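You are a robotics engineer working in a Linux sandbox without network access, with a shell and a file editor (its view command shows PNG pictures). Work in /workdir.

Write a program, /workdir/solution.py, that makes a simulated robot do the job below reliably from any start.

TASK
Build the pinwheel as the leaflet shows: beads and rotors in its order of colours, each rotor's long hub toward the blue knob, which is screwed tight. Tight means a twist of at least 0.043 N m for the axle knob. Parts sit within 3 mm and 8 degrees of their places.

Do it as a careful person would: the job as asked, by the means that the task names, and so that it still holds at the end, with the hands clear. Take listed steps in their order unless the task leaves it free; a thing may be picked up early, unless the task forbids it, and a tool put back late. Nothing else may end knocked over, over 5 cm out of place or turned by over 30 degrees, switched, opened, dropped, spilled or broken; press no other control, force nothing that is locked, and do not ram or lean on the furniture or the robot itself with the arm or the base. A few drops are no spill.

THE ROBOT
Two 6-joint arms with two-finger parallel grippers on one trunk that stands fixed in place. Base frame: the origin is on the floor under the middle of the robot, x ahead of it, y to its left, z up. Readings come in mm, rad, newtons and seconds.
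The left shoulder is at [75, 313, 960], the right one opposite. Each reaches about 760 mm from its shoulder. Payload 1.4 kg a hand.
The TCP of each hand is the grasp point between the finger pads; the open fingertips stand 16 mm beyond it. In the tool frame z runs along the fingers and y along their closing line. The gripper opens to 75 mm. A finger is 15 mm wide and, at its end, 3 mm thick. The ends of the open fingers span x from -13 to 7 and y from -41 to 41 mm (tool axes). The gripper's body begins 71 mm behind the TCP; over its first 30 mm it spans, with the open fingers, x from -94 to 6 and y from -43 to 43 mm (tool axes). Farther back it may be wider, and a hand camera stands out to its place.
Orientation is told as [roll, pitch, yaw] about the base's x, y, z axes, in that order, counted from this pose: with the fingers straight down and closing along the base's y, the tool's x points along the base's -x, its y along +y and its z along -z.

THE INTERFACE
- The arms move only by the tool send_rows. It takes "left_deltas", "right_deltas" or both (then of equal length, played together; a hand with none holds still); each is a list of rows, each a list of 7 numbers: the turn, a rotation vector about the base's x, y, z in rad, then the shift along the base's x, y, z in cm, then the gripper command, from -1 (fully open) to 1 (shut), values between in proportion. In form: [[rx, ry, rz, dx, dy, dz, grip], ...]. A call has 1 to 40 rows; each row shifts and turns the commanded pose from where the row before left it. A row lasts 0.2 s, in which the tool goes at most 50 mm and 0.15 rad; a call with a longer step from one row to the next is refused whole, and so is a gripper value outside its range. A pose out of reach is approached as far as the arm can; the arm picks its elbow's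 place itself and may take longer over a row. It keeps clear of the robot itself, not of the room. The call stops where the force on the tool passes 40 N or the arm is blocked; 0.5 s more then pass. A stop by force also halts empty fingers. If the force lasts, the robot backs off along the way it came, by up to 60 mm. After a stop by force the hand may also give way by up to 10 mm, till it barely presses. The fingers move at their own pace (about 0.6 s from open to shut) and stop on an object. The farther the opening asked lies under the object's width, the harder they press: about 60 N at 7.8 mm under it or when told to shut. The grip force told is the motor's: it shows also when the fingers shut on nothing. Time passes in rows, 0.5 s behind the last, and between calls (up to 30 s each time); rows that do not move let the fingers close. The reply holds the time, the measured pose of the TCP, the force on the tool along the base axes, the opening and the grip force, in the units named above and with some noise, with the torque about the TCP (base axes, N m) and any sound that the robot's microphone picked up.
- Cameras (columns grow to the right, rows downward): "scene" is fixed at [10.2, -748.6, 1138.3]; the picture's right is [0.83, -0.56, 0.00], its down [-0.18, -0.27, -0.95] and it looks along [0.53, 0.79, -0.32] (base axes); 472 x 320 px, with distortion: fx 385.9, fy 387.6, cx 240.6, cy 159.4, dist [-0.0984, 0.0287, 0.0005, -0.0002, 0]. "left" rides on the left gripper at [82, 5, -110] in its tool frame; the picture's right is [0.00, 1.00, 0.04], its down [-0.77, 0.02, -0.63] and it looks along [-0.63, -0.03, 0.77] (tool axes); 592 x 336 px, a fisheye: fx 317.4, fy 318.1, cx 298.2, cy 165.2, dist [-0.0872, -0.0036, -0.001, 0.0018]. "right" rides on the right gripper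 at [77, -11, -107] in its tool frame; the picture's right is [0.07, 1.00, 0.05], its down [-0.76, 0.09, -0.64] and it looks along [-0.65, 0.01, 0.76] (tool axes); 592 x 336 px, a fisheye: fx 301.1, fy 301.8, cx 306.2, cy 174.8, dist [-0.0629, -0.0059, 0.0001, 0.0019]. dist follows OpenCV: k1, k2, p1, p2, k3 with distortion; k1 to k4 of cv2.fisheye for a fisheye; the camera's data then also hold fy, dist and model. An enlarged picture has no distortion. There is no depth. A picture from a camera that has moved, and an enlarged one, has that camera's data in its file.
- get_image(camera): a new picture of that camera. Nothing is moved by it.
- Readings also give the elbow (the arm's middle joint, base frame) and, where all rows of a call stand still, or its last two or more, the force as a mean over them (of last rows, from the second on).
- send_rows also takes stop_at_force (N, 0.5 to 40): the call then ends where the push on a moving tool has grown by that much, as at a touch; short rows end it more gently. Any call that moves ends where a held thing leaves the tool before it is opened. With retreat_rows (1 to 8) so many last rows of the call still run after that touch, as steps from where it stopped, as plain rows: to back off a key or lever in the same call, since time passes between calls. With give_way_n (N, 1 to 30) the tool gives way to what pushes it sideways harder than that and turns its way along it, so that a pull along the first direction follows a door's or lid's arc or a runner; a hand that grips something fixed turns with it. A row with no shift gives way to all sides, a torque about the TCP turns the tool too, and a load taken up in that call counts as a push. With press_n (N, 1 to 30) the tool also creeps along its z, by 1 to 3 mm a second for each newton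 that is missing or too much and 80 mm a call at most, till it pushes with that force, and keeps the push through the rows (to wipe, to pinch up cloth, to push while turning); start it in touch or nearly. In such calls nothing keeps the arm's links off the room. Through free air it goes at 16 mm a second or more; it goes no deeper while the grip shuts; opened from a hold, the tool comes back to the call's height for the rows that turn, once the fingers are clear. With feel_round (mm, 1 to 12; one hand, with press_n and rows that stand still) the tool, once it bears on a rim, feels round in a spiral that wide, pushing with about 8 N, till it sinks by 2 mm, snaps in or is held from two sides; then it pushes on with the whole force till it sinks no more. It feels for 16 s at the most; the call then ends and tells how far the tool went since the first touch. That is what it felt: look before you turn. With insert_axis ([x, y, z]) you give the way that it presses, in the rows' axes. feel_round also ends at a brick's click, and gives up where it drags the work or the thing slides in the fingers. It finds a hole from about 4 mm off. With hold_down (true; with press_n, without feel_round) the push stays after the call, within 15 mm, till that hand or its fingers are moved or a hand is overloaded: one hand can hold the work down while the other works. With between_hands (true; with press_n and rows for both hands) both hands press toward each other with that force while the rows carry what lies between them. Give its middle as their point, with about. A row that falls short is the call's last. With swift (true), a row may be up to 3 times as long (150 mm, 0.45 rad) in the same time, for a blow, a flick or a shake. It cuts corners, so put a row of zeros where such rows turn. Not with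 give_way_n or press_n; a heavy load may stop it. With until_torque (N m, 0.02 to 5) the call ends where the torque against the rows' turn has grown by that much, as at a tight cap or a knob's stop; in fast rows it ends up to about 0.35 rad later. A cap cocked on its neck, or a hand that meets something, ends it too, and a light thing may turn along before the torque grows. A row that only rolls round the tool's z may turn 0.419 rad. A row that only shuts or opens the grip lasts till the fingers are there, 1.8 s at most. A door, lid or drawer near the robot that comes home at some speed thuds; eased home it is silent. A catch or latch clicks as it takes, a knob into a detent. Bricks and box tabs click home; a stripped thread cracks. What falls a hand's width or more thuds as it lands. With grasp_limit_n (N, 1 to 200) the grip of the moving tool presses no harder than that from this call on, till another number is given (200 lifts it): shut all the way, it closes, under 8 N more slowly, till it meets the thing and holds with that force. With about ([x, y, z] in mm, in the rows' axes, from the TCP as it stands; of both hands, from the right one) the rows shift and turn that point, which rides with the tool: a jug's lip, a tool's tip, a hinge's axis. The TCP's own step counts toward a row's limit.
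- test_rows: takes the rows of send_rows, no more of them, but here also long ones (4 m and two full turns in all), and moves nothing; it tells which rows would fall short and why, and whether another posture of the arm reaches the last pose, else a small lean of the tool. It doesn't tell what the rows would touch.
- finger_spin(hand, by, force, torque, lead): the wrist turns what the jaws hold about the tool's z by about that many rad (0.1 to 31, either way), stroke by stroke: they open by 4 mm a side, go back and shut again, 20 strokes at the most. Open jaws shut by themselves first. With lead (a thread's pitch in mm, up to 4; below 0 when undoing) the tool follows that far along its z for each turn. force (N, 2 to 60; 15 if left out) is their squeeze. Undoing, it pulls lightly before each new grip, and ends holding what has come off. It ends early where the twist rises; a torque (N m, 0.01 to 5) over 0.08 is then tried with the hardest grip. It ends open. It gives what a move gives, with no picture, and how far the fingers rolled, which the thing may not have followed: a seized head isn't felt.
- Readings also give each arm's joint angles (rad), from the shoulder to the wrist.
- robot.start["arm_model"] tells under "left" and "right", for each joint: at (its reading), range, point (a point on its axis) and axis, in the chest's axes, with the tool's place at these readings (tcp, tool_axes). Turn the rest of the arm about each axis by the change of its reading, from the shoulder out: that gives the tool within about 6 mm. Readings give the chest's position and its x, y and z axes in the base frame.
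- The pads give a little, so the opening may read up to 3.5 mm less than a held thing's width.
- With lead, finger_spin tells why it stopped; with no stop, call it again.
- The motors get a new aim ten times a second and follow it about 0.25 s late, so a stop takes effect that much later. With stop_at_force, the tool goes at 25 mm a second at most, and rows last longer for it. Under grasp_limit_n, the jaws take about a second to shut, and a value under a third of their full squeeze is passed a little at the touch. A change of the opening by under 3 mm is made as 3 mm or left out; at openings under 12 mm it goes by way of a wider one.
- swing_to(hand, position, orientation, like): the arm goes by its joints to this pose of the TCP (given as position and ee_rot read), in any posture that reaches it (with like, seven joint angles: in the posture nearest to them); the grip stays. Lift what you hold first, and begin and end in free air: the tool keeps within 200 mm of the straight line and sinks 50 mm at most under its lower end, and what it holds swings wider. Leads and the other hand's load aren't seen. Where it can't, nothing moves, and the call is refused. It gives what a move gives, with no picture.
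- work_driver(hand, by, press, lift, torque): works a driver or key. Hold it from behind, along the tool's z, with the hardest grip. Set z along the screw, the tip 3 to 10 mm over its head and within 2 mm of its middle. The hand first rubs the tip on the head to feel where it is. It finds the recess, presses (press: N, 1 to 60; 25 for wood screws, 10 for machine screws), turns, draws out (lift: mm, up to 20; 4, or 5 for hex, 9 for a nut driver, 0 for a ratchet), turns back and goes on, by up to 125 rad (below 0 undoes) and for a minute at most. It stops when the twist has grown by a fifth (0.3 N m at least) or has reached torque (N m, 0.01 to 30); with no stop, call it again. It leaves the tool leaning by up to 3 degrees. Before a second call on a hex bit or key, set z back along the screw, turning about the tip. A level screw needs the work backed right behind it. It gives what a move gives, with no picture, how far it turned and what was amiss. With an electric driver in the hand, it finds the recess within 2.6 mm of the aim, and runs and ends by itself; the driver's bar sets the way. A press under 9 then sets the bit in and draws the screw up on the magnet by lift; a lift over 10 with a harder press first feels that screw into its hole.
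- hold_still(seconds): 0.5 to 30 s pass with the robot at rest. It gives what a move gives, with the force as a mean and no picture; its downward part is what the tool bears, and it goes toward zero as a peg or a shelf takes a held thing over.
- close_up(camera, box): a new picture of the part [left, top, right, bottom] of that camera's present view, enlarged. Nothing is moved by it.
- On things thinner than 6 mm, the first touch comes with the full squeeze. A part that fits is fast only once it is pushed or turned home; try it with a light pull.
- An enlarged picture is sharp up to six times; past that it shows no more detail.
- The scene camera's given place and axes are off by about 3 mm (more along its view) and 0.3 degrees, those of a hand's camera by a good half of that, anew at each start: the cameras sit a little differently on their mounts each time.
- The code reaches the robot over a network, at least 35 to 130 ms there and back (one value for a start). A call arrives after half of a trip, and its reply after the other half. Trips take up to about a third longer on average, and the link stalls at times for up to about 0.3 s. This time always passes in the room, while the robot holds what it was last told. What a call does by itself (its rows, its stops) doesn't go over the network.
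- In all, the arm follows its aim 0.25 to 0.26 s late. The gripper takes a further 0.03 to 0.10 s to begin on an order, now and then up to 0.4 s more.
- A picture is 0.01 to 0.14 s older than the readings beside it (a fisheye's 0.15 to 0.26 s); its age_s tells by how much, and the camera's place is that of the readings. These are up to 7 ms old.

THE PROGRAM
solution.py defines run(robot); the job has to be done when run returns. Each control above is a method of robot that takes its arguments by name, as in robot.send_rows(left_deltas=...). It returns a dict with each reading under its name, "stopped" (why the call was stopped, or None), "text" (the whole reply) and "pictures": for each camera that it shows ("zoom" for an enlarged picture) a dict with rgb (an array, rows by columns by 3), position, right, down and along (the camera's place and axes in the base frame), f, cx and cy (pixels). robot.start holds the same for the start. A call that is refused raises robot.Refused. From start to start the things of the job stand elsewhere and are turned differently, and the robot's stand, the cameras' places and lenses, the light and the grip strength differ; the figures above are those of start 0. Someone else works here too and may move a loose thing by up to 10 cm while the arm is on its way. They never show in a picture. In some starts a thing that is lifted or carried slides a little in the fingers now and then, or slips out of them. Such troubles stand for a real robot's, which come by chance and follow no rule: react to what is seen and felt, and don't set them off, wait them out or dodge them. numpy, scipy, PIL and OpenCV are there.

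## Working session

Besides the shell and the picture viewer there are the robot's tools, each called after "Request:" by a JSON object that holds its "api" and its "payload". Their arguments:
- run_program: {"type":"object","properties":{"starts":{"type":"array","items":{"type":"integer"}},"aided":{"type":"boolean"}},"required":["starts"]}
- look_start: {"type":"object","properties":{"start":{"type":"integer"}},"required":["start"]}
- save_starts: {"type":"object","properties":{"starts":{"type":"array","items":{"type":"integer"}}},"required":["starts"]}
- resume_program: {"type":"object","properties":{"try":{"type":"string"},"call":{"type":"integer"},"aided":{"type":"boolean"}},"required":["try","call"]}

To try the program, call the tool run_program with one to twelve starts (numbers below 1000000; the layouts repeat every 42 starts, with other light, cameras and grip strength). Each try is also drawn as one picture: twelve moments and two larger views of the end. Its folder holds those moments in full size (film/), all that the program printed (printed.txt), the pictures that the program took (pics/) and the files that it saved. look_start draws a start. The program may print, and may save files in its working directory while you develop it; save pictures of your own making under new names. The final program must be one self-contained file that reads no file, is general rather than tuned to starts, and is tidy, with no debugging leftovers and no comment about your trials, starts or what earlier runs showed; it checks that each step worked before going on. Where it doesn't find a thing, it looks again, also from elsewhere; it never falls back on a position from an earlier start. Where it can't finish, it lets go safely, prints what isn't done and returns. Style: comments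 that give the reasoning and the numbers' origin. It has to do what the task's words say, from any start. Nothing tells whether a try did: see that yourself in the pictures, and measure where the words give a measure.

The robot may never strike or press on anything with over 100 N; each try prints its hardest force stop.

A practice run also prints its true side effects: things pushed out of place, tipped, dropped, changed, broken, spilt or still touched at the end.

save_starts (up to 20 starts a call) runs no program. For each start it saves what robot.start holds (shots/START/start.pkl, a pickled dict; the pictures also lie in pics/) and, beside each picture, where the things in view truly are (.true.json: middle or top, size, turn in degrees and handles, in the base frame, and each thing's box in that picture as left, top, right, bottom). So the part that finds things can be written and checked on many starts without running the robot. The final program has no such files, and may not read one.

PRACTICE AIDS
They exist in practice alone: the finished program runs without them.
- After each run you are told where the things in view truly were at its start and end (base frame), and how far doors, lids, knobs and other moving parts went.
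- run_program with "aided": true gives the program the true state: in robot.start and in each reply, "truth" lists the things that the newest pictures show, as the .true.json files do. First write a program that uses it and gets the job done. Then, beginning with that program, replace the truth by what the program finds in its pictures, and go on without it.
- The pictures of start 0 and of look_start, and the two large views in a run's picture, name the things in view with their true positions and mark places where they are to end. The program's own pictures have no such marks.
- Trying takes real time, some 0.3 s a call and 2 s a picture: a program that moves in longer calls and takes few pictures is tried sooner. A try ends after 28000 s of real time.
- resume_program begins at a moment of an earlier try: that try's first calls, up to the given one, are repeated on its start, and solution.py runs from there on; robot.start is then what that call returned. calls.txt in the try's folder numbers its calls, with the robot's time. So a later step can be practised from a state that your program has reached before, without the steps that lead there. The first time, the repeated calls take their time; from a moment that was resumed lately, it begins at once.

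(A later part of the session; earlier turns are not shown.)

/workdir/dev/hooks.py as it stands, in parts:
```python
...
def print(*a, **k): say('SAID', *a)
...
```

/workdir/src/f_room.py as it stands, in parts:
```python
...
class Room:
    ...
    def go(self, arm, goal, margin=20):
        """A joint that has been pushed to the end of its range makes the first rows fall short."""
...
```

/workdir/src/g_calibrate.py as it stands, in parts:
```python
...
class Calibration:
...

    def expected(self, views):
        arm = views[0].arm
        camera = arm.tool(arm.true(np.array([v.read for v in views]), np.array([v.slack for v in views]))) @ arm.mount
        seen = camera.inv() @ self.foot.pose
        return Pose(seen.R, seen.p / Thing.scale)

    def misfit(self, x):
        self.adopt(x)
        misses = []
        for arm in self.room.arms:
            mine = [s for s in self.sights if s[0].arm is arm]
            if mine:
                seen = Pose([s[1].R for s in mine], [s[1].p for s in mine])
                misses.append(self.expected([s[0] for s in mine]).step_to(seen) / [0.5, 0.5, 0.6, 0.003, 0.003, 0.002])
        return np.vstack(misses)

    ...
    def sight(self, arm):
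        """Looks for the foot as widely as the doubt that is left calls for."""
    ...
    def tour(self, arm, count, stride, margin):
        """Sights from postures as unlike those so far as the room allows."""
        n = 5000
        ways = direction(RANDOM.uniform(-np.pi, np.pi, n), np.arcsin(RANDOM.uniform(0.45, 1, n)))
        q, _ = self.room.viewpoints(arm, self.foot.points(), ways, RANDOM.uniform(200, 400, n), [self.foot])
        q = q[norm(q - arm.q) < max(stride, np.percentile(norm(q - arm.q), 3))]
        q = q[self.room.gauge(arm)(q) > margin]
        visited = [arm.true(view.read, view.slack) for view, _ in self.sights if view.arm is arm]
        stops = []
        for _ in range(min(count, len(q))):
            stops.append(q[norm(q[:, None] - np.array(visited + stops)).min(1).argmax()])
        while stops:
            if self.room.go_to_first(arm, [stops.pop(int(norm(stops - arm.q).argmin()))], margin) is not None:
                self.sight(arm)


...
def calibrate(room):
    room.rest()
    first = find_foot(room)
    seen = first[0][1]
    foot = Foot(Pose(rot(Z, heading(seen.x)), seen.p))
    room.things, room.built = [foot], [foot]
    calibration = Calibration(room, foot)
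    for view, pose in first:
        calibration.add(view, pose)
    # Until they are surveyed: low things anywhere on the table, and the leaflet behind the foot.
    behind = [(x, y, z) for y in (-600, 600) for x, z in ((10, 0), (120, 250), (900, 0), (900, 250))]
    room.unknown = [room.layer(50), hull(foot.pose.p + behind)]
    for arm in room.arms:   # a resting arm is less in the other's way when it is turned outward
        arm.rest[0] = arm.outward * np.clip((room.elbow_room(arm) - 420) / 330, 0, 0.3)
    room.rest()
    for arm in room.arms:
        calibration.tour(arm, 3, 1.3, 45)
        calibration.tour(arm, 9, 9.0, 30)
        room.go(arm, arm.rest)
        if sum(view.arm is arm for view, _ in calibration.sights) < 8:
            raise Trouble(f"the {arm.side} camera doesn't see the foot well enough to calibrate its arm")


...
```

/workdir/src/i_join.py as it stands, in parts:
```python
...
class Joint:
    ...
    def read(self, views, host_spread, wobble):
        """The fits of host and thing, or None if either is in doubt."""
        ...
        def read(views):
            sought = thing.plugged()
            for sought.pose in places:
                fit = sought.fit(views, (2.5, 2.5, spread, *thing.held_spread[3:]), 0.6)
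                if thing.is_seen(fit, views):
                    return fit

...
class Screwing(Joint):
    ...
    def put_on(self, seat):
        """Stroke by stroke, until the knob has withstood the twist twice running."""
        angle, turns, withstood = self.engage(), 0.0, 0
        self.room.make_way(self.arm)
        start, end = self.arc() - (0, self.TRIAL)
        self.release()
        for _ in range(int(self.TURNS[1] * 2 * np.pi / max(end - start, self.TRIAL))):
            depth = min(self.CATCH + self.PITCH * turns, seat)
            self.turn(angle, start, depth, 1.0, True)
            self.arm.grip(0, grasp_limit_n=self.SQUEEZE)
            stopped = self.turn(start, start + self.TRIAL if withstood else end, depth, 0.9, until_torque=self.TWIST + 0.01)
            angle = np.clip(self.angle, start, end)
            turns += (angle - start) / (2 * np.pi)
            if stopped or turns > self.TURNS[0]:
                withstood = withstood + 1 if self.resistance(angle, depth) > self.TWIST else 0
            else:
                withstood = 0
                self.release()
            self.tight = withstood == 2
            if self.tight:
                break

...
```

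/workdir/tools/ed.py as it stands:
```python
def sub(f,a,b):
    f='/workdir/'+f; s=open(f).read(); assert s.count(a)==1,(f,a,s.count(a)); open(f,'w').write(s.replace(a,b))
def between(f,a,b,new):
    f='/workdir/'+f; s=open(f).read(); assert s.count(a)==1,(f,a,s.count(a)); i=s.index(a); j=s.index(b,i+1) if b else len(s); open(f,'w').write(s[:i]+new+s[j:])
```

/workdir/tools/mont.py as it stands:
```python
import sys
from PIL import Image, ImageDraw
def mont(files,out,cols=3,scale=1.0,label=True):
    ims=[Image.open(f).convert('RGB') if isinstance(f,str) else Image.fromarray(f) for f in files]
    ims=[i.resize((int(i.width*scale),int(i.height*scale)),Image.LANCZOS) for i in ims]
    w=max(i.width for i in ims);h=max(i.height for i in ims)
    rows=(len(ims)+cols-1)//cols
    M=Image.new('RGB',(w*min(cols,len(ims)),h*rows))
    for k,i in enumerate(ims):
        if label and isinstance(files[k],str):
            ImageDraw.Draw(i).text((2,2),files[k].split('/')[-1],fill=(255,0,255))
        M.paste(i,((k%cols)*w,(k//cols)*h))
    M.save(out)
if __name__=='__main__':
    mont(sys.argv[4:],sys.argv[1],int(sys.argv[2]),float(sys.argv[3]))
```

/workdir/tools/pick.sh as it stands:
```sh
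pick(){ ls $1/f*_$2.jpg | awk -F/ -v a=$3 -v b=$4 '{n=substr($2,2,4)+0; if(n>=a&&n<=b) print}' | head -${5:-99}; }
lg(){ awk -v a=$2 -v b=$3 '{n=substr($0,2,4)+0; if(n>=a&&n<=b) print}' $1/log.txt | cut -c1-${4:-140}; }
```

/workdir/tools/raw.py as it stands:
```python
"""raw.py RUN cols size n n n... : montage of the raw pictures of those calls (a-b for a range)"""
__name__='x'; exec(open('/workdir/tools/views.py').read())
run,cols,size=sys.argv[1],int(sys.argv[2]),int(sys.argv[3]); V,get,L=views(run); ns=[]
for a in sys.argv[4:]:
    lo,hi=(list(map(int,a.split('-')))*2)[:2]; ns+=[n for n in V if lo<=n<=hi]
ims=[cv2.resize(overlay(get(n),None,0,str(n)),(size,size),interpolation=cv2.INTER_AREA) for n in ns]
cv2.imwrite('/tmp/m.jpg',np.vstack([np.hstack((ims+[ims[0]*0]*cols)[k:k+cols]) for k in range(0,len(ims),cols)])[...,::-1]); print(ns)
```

```bash
cd /workdir && python tools/raw.py 053_start87 6 250 1-45; python - <<'EOF'
import pickle,numpy as np,glob
for d in sorted(glob.glob('/workdir/runs/05[135]*')):
    t=open(d+'/log.txt').read().split('\n'); print(d[-12:],[l for l in t if 'calibrated' in l], [l[:40] for l in t if ' find ' in l])
EOF
```

```text
[4, 5, 8, 9, 10, 14, 16, 18, 20, 22, 24, 26, 28, 30, 32, 35, 36, 39, 40, 41, 42, 45]
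051_start102 ['[ 61  161] calibrated 0.9637'] []
/051_start46 ['[ 63  163] calibrated 0.9893'] []
/051_start48 ['[ 58  155] calibrated 0.9967'] []
/051_start50 ['[ 58  150] calibrated 1.0302'] []
/051_start51 ['[ 58  145] calibrated 1.0321'] ['[131  313] find orange rotor True 8 [ 50', '[135  323] find blue knob False 4 [ 515.', '[150  354] find blue knob False 0 [ 515.']
/051_start55 ['[ 63  165] calibrated 0.9755'] []
/051_start56 ['[ 61  158] calibrated 1.0209'] []
/051_start57 ['[ 62  167] calibrated 1.0202'] []
/051_start58 ['[ 63  170] calibrated 0.9848'] ['[ 88  226] find white bead False 2 [634.', '[155  380] find white bead False 4 [460.', '[178  426] find white bead False 8 [ 712']
/051_start59 ['[ 62  164] calibrated 0.9796'] []
/051_start61 ['[ 62  160] calibrated 0.9977'] ['[127  314] find green rotor False 8 [ 35', '[160  382] find green rotor False 6 [294', '[518 1105] find yellow spacer False 2 [4', '[532 1132] find yellow spacer False 0 [4', '[547 1164] find yellow spacer False 0 [4']
/051_start84 ['[ 61  167] calibrated 1.0100'] []
053_start102 ['[ 62  162] calibrated 0.9617'] ['[135  326] find orange rotor True 8 [ 57', '[139  335] find blue knob False 4 [ 655.', '[156  376] find blue knob False 2 [426. ']
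/053_start51 ['[ 57  143] calibrated 1.0311'] []
/053_start57 ['[ 61  158] calibrated 1.0181'] []
/053_start58 ['[ 61  173] calibrated 0.9852'] ['[ 85  228] find green bead False 6 [438.']
/053_start61 ['[ 62  152] calibrated 0.9963'] []
/053_start85 ['[ 61  149] calibrated 1.0219'] []
/053_start86 ['[ 62  159] calibrated 0.9968'] []
/053_start87 ['[ 94  227] calibrated 0.9813'] []
/053_start89 ['[ 62  157] calibrated 0.9865'] ['[102  243] find yellow spacer True 6 [40', '[108  252] find yellow spacer True 6 [40']
/053_start91 ['[ 62  154] calibrated 0.9774'] ['[ 90  214] find white bead False 6 [226.']
/053_start94 ['[ 61  152] calibrated 1.0292'] []
/053_start95 ['[ 62  157] calibrated 1.0090'] []
055_start126 ['[ 60  160] calibrated 1.0110'] []
055_start128 ['[ 61  153] calibrated 0.9990'] []
055_start130 ['[ 62  160] calibrated 0.9902'] []
055_start132 ['[ 56  150] calibrated 0.9960'] []
055_start133 ['[ 59  154] calibrated 0.9751'] []
055_start134 ['[ 56  158] calibrated 1.0305'] ['[ 82  219] find white bead False 4 [252.']
055_start136 ['[ 61  156] calibrated 1.0308'] []
055_start138 ['[ 70  168] calibrated 0.9923'] []
055_start139 ['[ 61  155] calibrated 0.9781'] []
055_start140 ['[ 61  147] calibrated 1.0194'] []
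055_start141 ['[ 59  156] calibrated 1.0183'] []
055_start143 ['[ 62  167] calibrated 0.9817'] []
```

View /tmp/m.jpg

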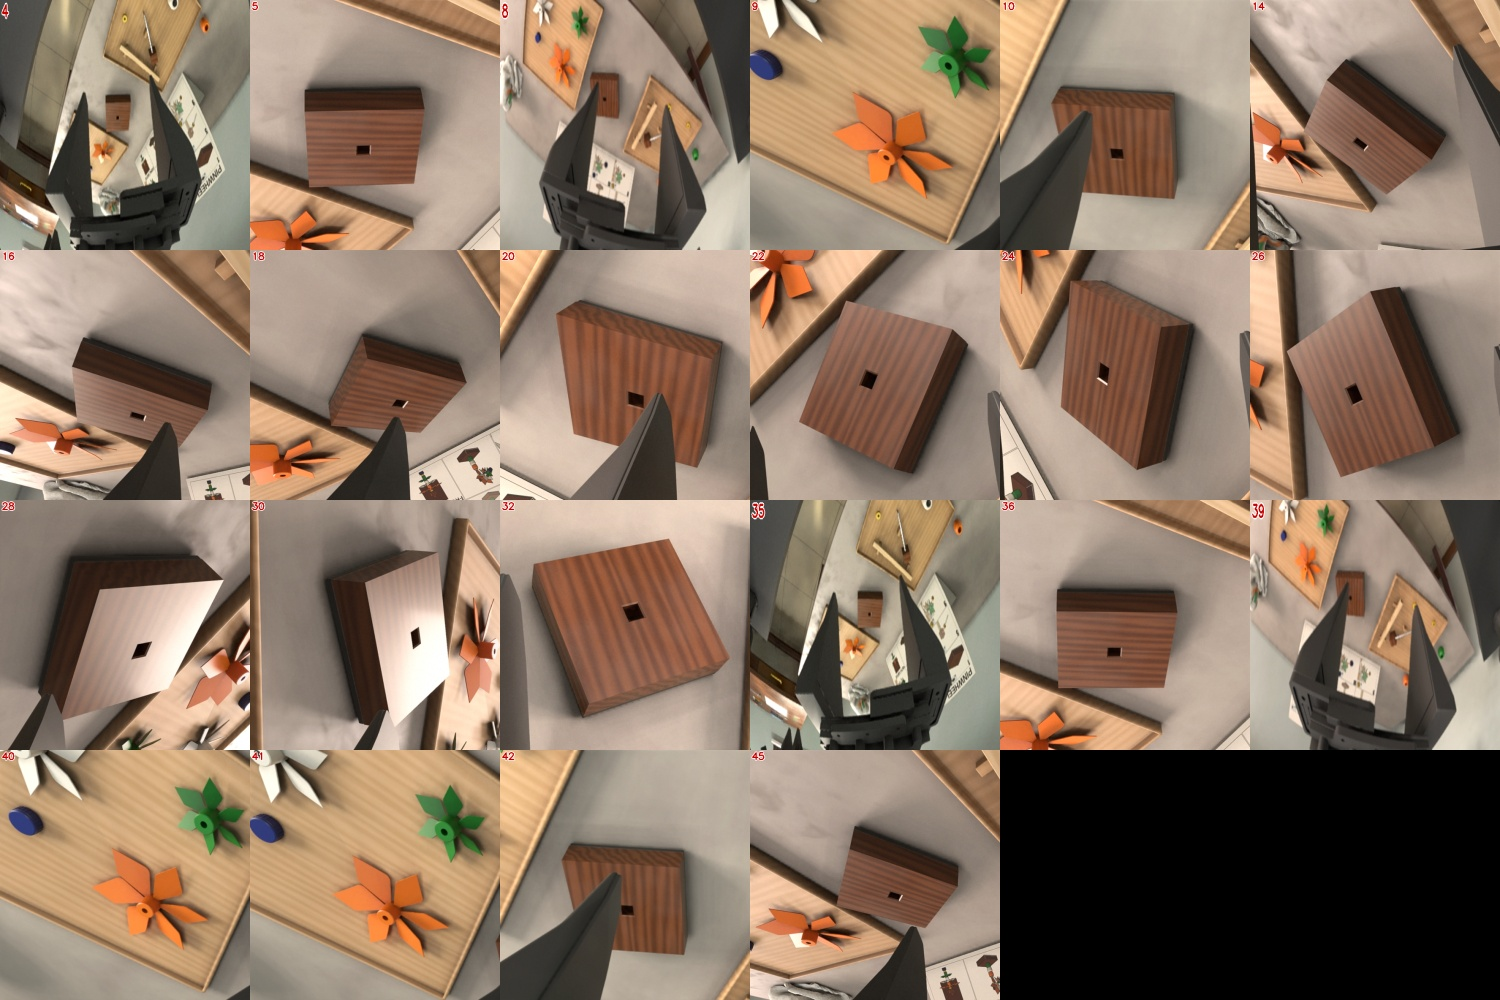

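```bash
cd /workdir && cat > /tmp/e11.py <<'EOF'
exec(open('/workdir/tools/ed.py').read())
f='src/g_calibrate.py'
sub(f, """    def expected(self, views):""", """    def sights_by(self, arm):
        return [sight for sight in self.sights if sight[0].arm is arm]

    def expected(self, views):""")
sub(f, "mine = [s for s in self.sights if s[0].arm is arm]", "mine = self.sights_by(arm)")
sub(f, "for view, _ in self.sights if view.arm is arm]", "for view, _ in self.sights_by(arm)]")
sub(f, """        calibration.tour(arm, 9, 9.0, 30)
        room.go(arm, arm.rest)
        if sum(view.arm is arm for view, _ in calibration.sights) < 8:""", """        for wanted in 13, 11, 10:   # glare spoils some of the sights
            calibration.tour(arm, wanted - len(calibration.sights_by(arm)), 9.0, 30)
        room.go(arm, arm.rest)
        if len(calibration.sights_by(arm)) < 8:""")
f='src/i_join.py'
sub(f, "until the knob has withstood the twist twice running.", "until the knob has withstood the twist three times running. One such\n        reading in twenty comes from the wrist's friction alone.")
sub(f, "self.tight = withstood == 2", "self.tight = withstood == 3")
EOF
cd runs; source ../tools/pick.sh; python ../tools/mont.py /tmp/m.jpg 6 0.42 $(pick 053_start102 Knob 135 200 8) $(pick 053_start91 Bead 84 90) $(pick 055_start134 Bead 78 82) $(pick 053_start58 Bead 79 85) $(pick 051_start58 Bead 86 88) $(pick 051_start58 Bead 150 200 8)  $(pick 051_start61 Rotor 119 127)
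```

```text
(no output)
```

View /tmp/m.jpg

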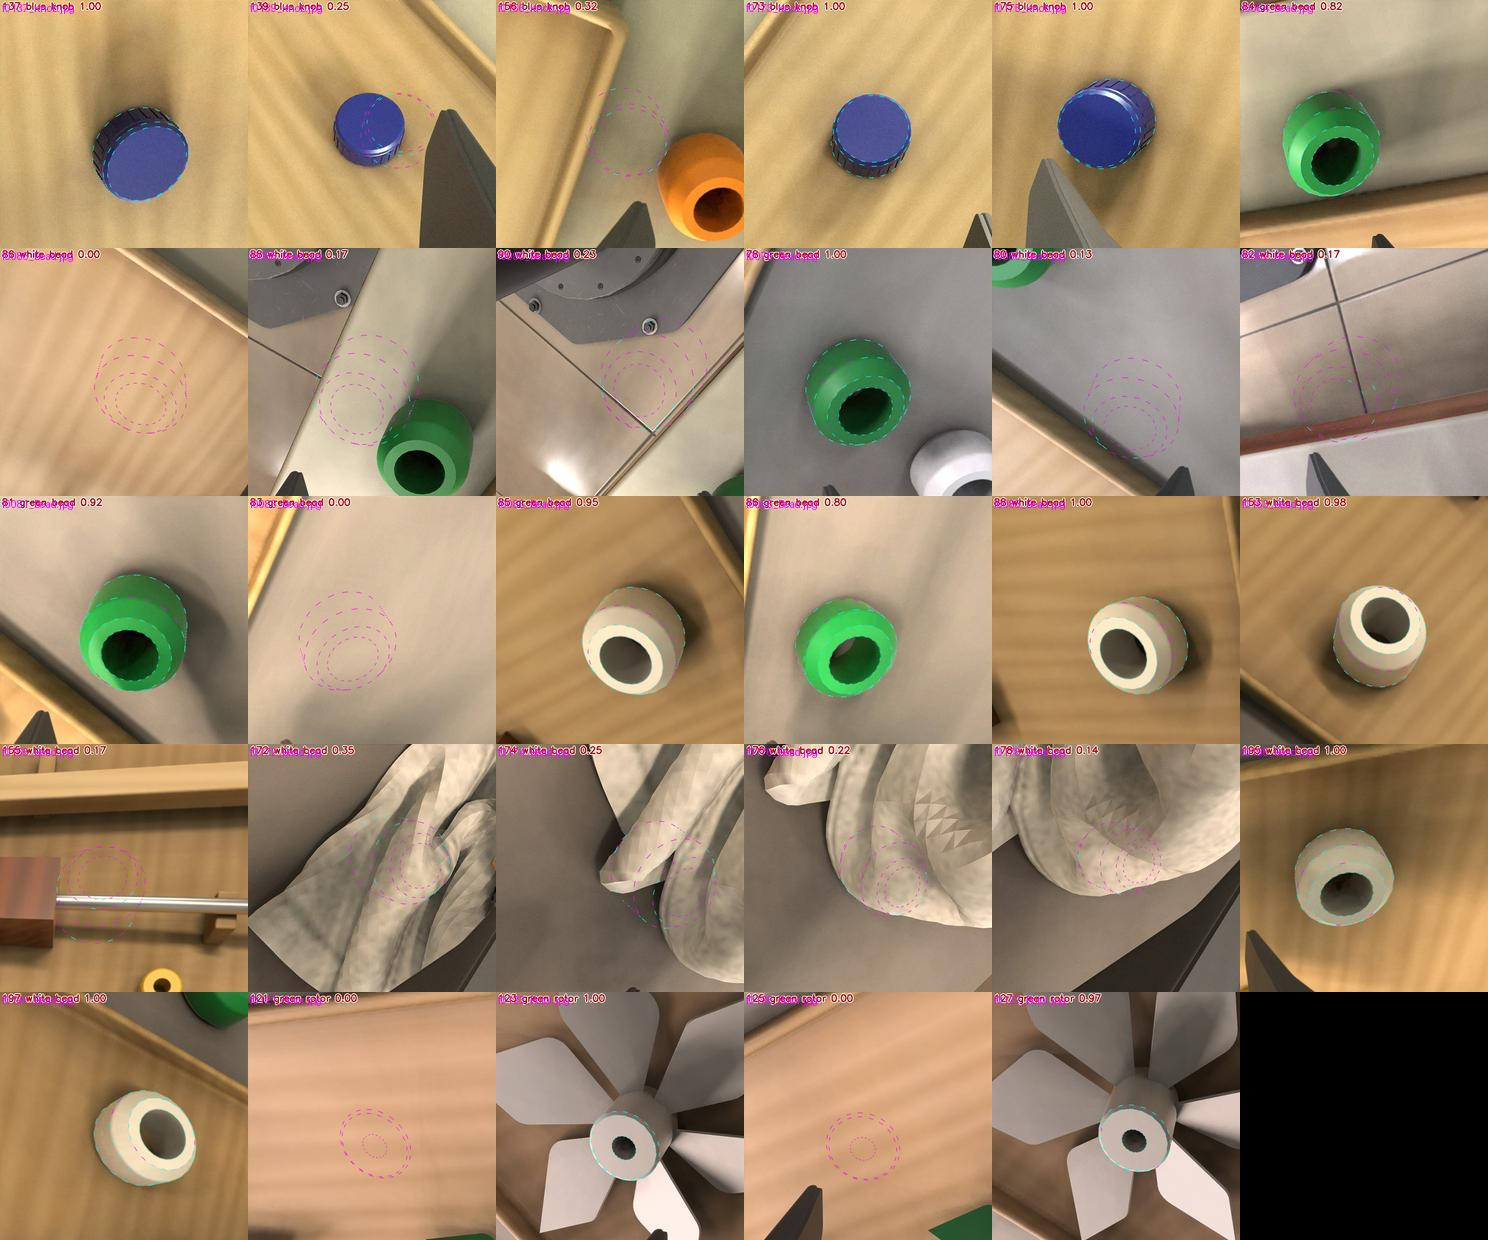

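```bash
cd /workdir; ls /tmp/drydone; for i in 2 3 4 5; do echo == $i; cut -c1-190 /tmp/dry$i.txt | tail -30; done; cat /tmp/e11.py
```

```text
== 2
4 2 [508.  48.] ok 25s |sti l1.7 |bea l2.3 |bea l3.7 |bea l2.7 |blo l1.0 r4.2 |spa l1.3 r3.0 |rot r3.0 |rot r2.4 |rot r2.4 |spa r5.8 |kno r4.7 arc -40 75
no grip suits the blue knob; starting that step afresh
no grip suits the blue knob; starting that step afresh
no grip suits the blue knob; starting that step afresh
no grip suits the blue knob; starting that step afresh
no grip suits the blue knob; starting that step afresh
no grip suits the blue knob; starting that step afresh
no grip suits the blue knob; starting that step afresh
no grip suits the blue knob; starting that step afresh
5 2 [542. -29.] FAIL the blue knob couldn't be fitted 23s |sti r2.9 |bea l2.8 |bea l3.0 |bea l2.9 |blo l2.4 r13.6 |spa r4.0 |rot r2.6 |rot r2.6 |rot r2.7 |spa r4.4 |kno AGAIN AGAIN AGAIN AGA
6 2 [ 563. -102.] ok 26s |sti r3.0 |bea l4.4 |bea l4.4 |bea l4.4 |blo r4.0 |spa l5.0 |rot r2.4 |rot r2.4 |rot r2.4 |spa r4.6 |kno r3.5 arc -50 95
NOWAY ['complete', 'put_on', 'make_way', 'go'] left [-65.  52.  60.  16.  67. -86.] [17.  0. 86. 74.  0.  0.] [23. 66.] other [ 34.  29.  84.  33. -25.  31.]
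NOWAY ['leave', 'inspect', 'make_way', 'go'] left [-65.  52.  60.  16.  67. -86.] [17.  0. 86. 74.  0.  0.] [33. 66.] other [ 35.  28.  76.  41. -25.  31.]
no clear way for the left arm; starting that step afresh
NOWAY ['pick', 'pick', 'make_way', 'go'] left [-65.  52.  60.  16.  67. -86.] [17.  0. 86. 74.  0.  0.] [33. 66.] other [ 35.  28.  76.  41. -25.  31.]
no clear way for the left arm; starting that step afresh
NOWAY ['mount', 'join', 'complete', 'go'] right [ 13.  49.  69.  55.  31. 100.] [ 14.  37.  66.  65.  29. 112.] [ 1. 25.] other [17. -0. 86. 74. -0.  0.]
7 2 [499. -40.] ok 45s |sti l1.6 |bea l3.2 |bea r2.7 x x AGAIN x AGAIN x r3.9 |bea r5.1 |blo r3.3 |spa l7.8 r3.0 |rot r2.4 |rot r2.4 |rot r2.5 |spa r14.6 r3.9 |kno r3.1 arc -35 65
8 2 [582. -56.] ok 32s |sti r2.9 |bea l5.0 |bea l4.8 |bea l4.6 |blo l0.9 r2.8 |spa r4.8 |rot r3.0 |rot r2.9 |rot r2.8 |spa l1.2 r4.0 |kno r3.3 arc -55 95
9 2 [490. -12.] ok 30s |sti l1.9 |bea l2.7 |bea l2.5 |bea l2.5 |blo l4.1 x |spa l4.6 |rot r2.7 |rot r2.8 |rot r2.7 |spa l7.0 r4.3 |kno r2.9 arc -40 105
10 2 [509. -19.] ok 29s |sti l2.0 |bea l3.1 |bea l2.7 |bea l2.8 |blo l0.9 r4.1 |spa l1.4 r3.2 |rot r2.8 |rot r2.5 |rot r2.7 |spa r6.0 |kno r4.2 arc -29 65
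11 2 [477. -82.] ok 33s |sti l2.2 |bea l5.6 |bea l2.7 |bea r2.3 |blo r1.5 l2.8 |spa l3.0 |rot r0.6 l2.5 |rot r0.7 l2.2 |rot r0.7 l2.4 |spa l4.0 |kno r1.0 l2.8 arc -59 80
12 2 [ 455. -100.] ok 26s |sti r1.7 |bea l2.8 |bea l2.7 |bea l3.0 |blo l1.4 r3.9 |spa l4.2 |rot r3.4 |rot r3.4 |rot r3.3 |spa l5.5 |kno r1.3 r3.3 arc -40 70
13 2 [498. -18.] ok 31s |sti l2.9 |bea l2.7 |bea l2.7 |bea l2.4 |blo l1.0 r2.4 |spa l1.1 r3.1 |rot r2.9 |rot r2.4 |rot r2.5 |spa l1.5 r3.8 |kno r1.5 r2.8 arc -80 70
14 2 [400. -62.] ok 34s |sti l1.7 |bea l2.4 |bea l2.5 |bea l2.3 |blo l2.4 |spa l3.3 |rot r1.4 l4.8 |rot r1.1 l3.5 |rot l1.2 l2.7 |spa l5.1 |kno r1.1 l3.0 arc -40 110
15 2 [ 529. -139.] ok 31s |sti r1.3 r1.6 |bea l1.2 r2.3 |bea l0.8 r2.3 |bea r5.1 |blo r2.9 |spa r5.0 |rot r3.2 |rot r4.0 |rot r3.2 |spa l5.5 |kno r1.4 r3.1 arc -40 95
16 2 [541.  15.] ok 35s |sti l1.8 |bea l2.7 |bea l2.8 |bea l2.7 |blo l2.7 |spa l2.8 |rot r0.8 l2.6 |rot r0.7 l2.5 |rot l4.5 |spa l4.0 |kno r1.4 l3.1 arc -59 65
17 2 [543.  41.] ok 35s |sti l1.2 l2.3 |bea l2.8 |bea l2.5 |bea l2.5 |blo l1.3 r4.1 |spa l1.1 r3.3 |rot r3.6 |rot r2.2 |rot r2.7 |spa l1.2 r4.4 |kno r8.1 r2.8 arc -75 90
18 2 [562.  16.] ok 32s |sti l1.2 r2.0 |bea l2.8 |bea l3.0 |bea l3.2 |blo l2.4 r5.7 |spa r4.1 |rot r4.5 |rot r2.4 |rot r2.4 |spa r1.6 r4.1 |kno r2.4 r2.8 arc -70 85
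19 2 [503. -48.] ok 28s |sti l1.3 r1.8 |bea l2.7 |bea l2.7 |bea l3.0 |blo l1.3 r2.5 |spa r4.4 |rot r2.4 |rot r2.3 |rot r2.5 |spa r4.8 |kno r4.1 arc -50 70
== 3
1 3 [445. -80.] ok 30s |sti r2.1 |bea l2.4 |bea l2.5 |bea l2.7 |blo r2.7 |spa r2.9 r3.7 |rot r2.9 |rot r2.9 |rot r2.9 |spa l6.0 |kno r3.1 arc -85 70
2 3 [495. -28.] ok 32s |sti l1.9 |bea l3.5 |bea l2.7 |bea l2.9 |blo r4.0 r5.1 |spa l10.0 r3.7 |rot r2.9 |rot r3.0 |rot r2.9 |spa l6.9 |kno r2.4 r2.9 arc -35 110
3 3 [467. -66.] ok 26s |sti l2.2 |bea l2.8 |bea l2.7 |bea l3.0 |blo l1.4 r3.0 |spa r4.4 |rot r2.3 |rot r2.3 |rot r2.4 |spa r4.1 |kno r3.0 arc -50 70
NOWAY ['enter', 'go_on', 'make_way', 'go'] right [  62.   53.   79.  -17.  -65. -107.] [-17.   0.  86.  74.   0.   0.] [27. 60.] other [-36.  38.  62.  55.  34. -51.]
NOWAY ['leave', 'inspect', 'make_way', 'go'] right [  62.   53.   79.  -17.  -65. -107.] [-17.   0.  86.  74.   0.   0.] [21. 60.] other [-38.  36.  59.  62.  35. -53.]
no clear way for the right arm; starting that step afresh
4 3 [512.  62.] ok 40s |sti l2.2 |bea l2.7 |bea l2.8 |bea l2.5 |blo l2.9 x x x AGAIN l2.9 |spa l3.1 |rot r0.8 l2.4 |rot l4.2 |rot l3.3 |spa l4.0 |kno r1.2 l3.0 arc -50 70
no grip suits the blue knob; starting that step afresh
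no grip suits the blue knob; starting that step afresh
no grip suits the blue knob; starting that step afresh
no grip suits the blue knob; starting that step afresh
no grip suits the blue knob; starting that step afresh
no grip suits the blue knob; starting that step afresh
no grip suits the blue knob; starting that step afresh
no grip suits the blue knob; starting that step afresh
5 3 [516.  43.] FAIL the blue knob couldn't be fitted 30s |sti l3.0 |bea l2.5 |bea l2.5 |bea l2.4 |blo l2.5 |spa l2.7 |rot r2.0 l3.5 |rot r0.8 l2.4 |rot r0.8 l2.3 |spa l3.8 |kno AGAIN AGAIN 
6 3 [ 457. -115.] ok 29s |sti l2.5 |bea l2.9 |bea l2.7 |bea l3.1 |blo r2.8 |spa r3.0 |rot r2.4 |rot r2.4 |rot r2.5 |spa r1.7 r3.9 |kno r3.0 arc -35 65
7 3 [546. -12.] ok 29s |sti l1.6 |bea l3.4 |bea l3.0 |bea r3.5 |blo l3.9 |spa l3.7 |rot r0.7 l2.4 |rot r0.6 l2.4 |rot l3.8 |spa l18.4 |kno r1.2 l2.9 arc -45 80
8 3 [547. -77.] ok 27s |sti l1.8 r1.5 |bea l4.1 |bea l4.1 |bea l3.7 |blo r3.6 |spa r3.3 |rot r2.7 |rot r2.7 |rot r2.7 |spa l1.1 r4.2 |kno r3.4 arc -70 70
9 3 [483. -93.] ok 24s |sti l1.8 |bea r2.7 |bea r2.7 |bea r3.3 |blo r2.6 |spa r3.1 |rot r2.6 |rot r2.6 |rot r2.6 |spa l6.8 r4.0 |kno r3.1 arc -35 65
10 3 [482.  24.] ok 28s |sti l1.5 |bea l2.5 |bea l2.6 |bea l3.8 |blo l2.9 |spa l4.0 |rot r3.1 |rot r3.6 |rot r3.3 |spa l5.2 |kno r1.9 r3.0 arc -35 110
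11 3 [438. -54.] ok 29s |sti l2.1 |bea l5.5 |bea l2.4 |bea l1.1 r2.3 |blo l0.8 r2.3 |spa r1.6 r3.6 |rot r3.0 |rot r2.9 |rot r3.1 |spa l5.9 |kno r3.1 arc -80 65
12 3 [452. -89.] ok 29s |sti r1.8 |bea l2.7 |bea l2.7 |bea l2.9 |blo l2.3 r3.3 |spa l4.9 |rot r2.8 |rot r2.8 |rot r2.7 |spa r1.7 r4.3 |kno r1.3 r3.0 arc -50 70
13 3 [495. -55.] ok 29s |sti r2.4 |bea l3.3 |bea l2.7 |bea l3.4 |blo l1.0 r2.5 |spa r4.5 |rot r2.6 |rot r2.3 |rot r2.4 |spa r6.4 |kno r1.5 r2.8 arc -59 70
14 3 [509. -17.] ok 25s |sti l1.9 |bea l2.9 |bea l2.9 |bea l2.8 |blo l3.7 |spa l4.8 |rot r3.3 |rot r3.0 |rot r2.7 |spa l5.7 |kno r1.3 r2.8 arc -45 90
15 3 [512.  -9.] ok 26s |sti l2.1 |bea l2.8 |bea l2.7 |bea l2.6 |blo l1.0 r3.6 |spa r3.6 |rot r2.4 |rot r2.4 |rot r2.5 |spa l0.9 r4.0 |kno r3.3 arc -35 65
16 3 [551. -91.] ok 27s |sti l1.3 r1.7 |bea l3.4 |bea l3.9 |bea l3.4 |blo r3.6 |spa l4.6 |rot r3.1 |rot r2.5 |rot r2.6 |spa r4.4 |kno r2.2 r2.9 arc -59 75
17 3 [553. -40.] ok 26s |sti l3.6 |bea l3.1 |bea l3.5 |bea l3.2 |blo l1.6 r6.1 |spa r3.4 |rot r2.8 |rot r2.5 |rot r2.9 |spa r4.8 |kno r16.6 arc -35 59
18 3 [559.  42.] ok 23s |sti l2.2 |bea l2.9 |bea l2.7 |bea l3.2 |blo l2.2 l6.3 |spa r3.6 |rot r2.9 |rot r2.5 |rot r2.5 |spa r4.9 |kno r7.0 arc -29 65
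19 3 [440.  41.] ok 22s |sti l1.8 |bea l2.2 |bea l2.3 |bea l2.3 |blo l2.4 |spa l3.3 |rot r3.7 |rot r3.3 |rot r3.6 |spa l4.5 |kno r3.9 arc -40 75
== 4
== 5
exec(open('/workdir/tools/ed.py').read())
f='src/g_calibrate.py'
sub(f, """    def expected(self, views):""", """    def sights_by(self, arm):
        return [sight for sight in self.sights if sight[0].arm is arm]

    def expected(self, views):""")
sub(f, "mine = [s for s in self.sights if s[0].arm is arm]", "mine = self.sights_by(arm)")
sub(f, "for view, _ in self.sights if view.arm is arm]", "for view, _ in self.sights_by(arm)]")
sub(f, """        calibration.tour(arm, 9, 9.0, 30)
        room.go(arm, arm.rest)
        if sum(view.arm is arm for view, _ in calibration.sights) < 8:""", """        for wanted in 13, 11, 10:   # glare spoils some of the sights
            calibration.tour(arm, wanted - len(calibration.sights_by(arm)), 9.0, 30)
        room.go(arm, arm.rest)
        if len(calibration.sights_by(arm)) < 8:""")
f='src/i_join.py'
sub(f, "until the knob has withstood the twist twice running.", "until the knob has withstood the twist three times running. One such\n        reading in twenty comes from the wrist's friction alone.")
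sub(f, "self.tight = withstood == 2", "self.tight = withstood == 3")ls: cannot access '/tmp/drydone': No such file or directory
cut: /tmp/dry4.txt: No such file or directory
cut: /tmp/dry5.txt: No such file or directory
```

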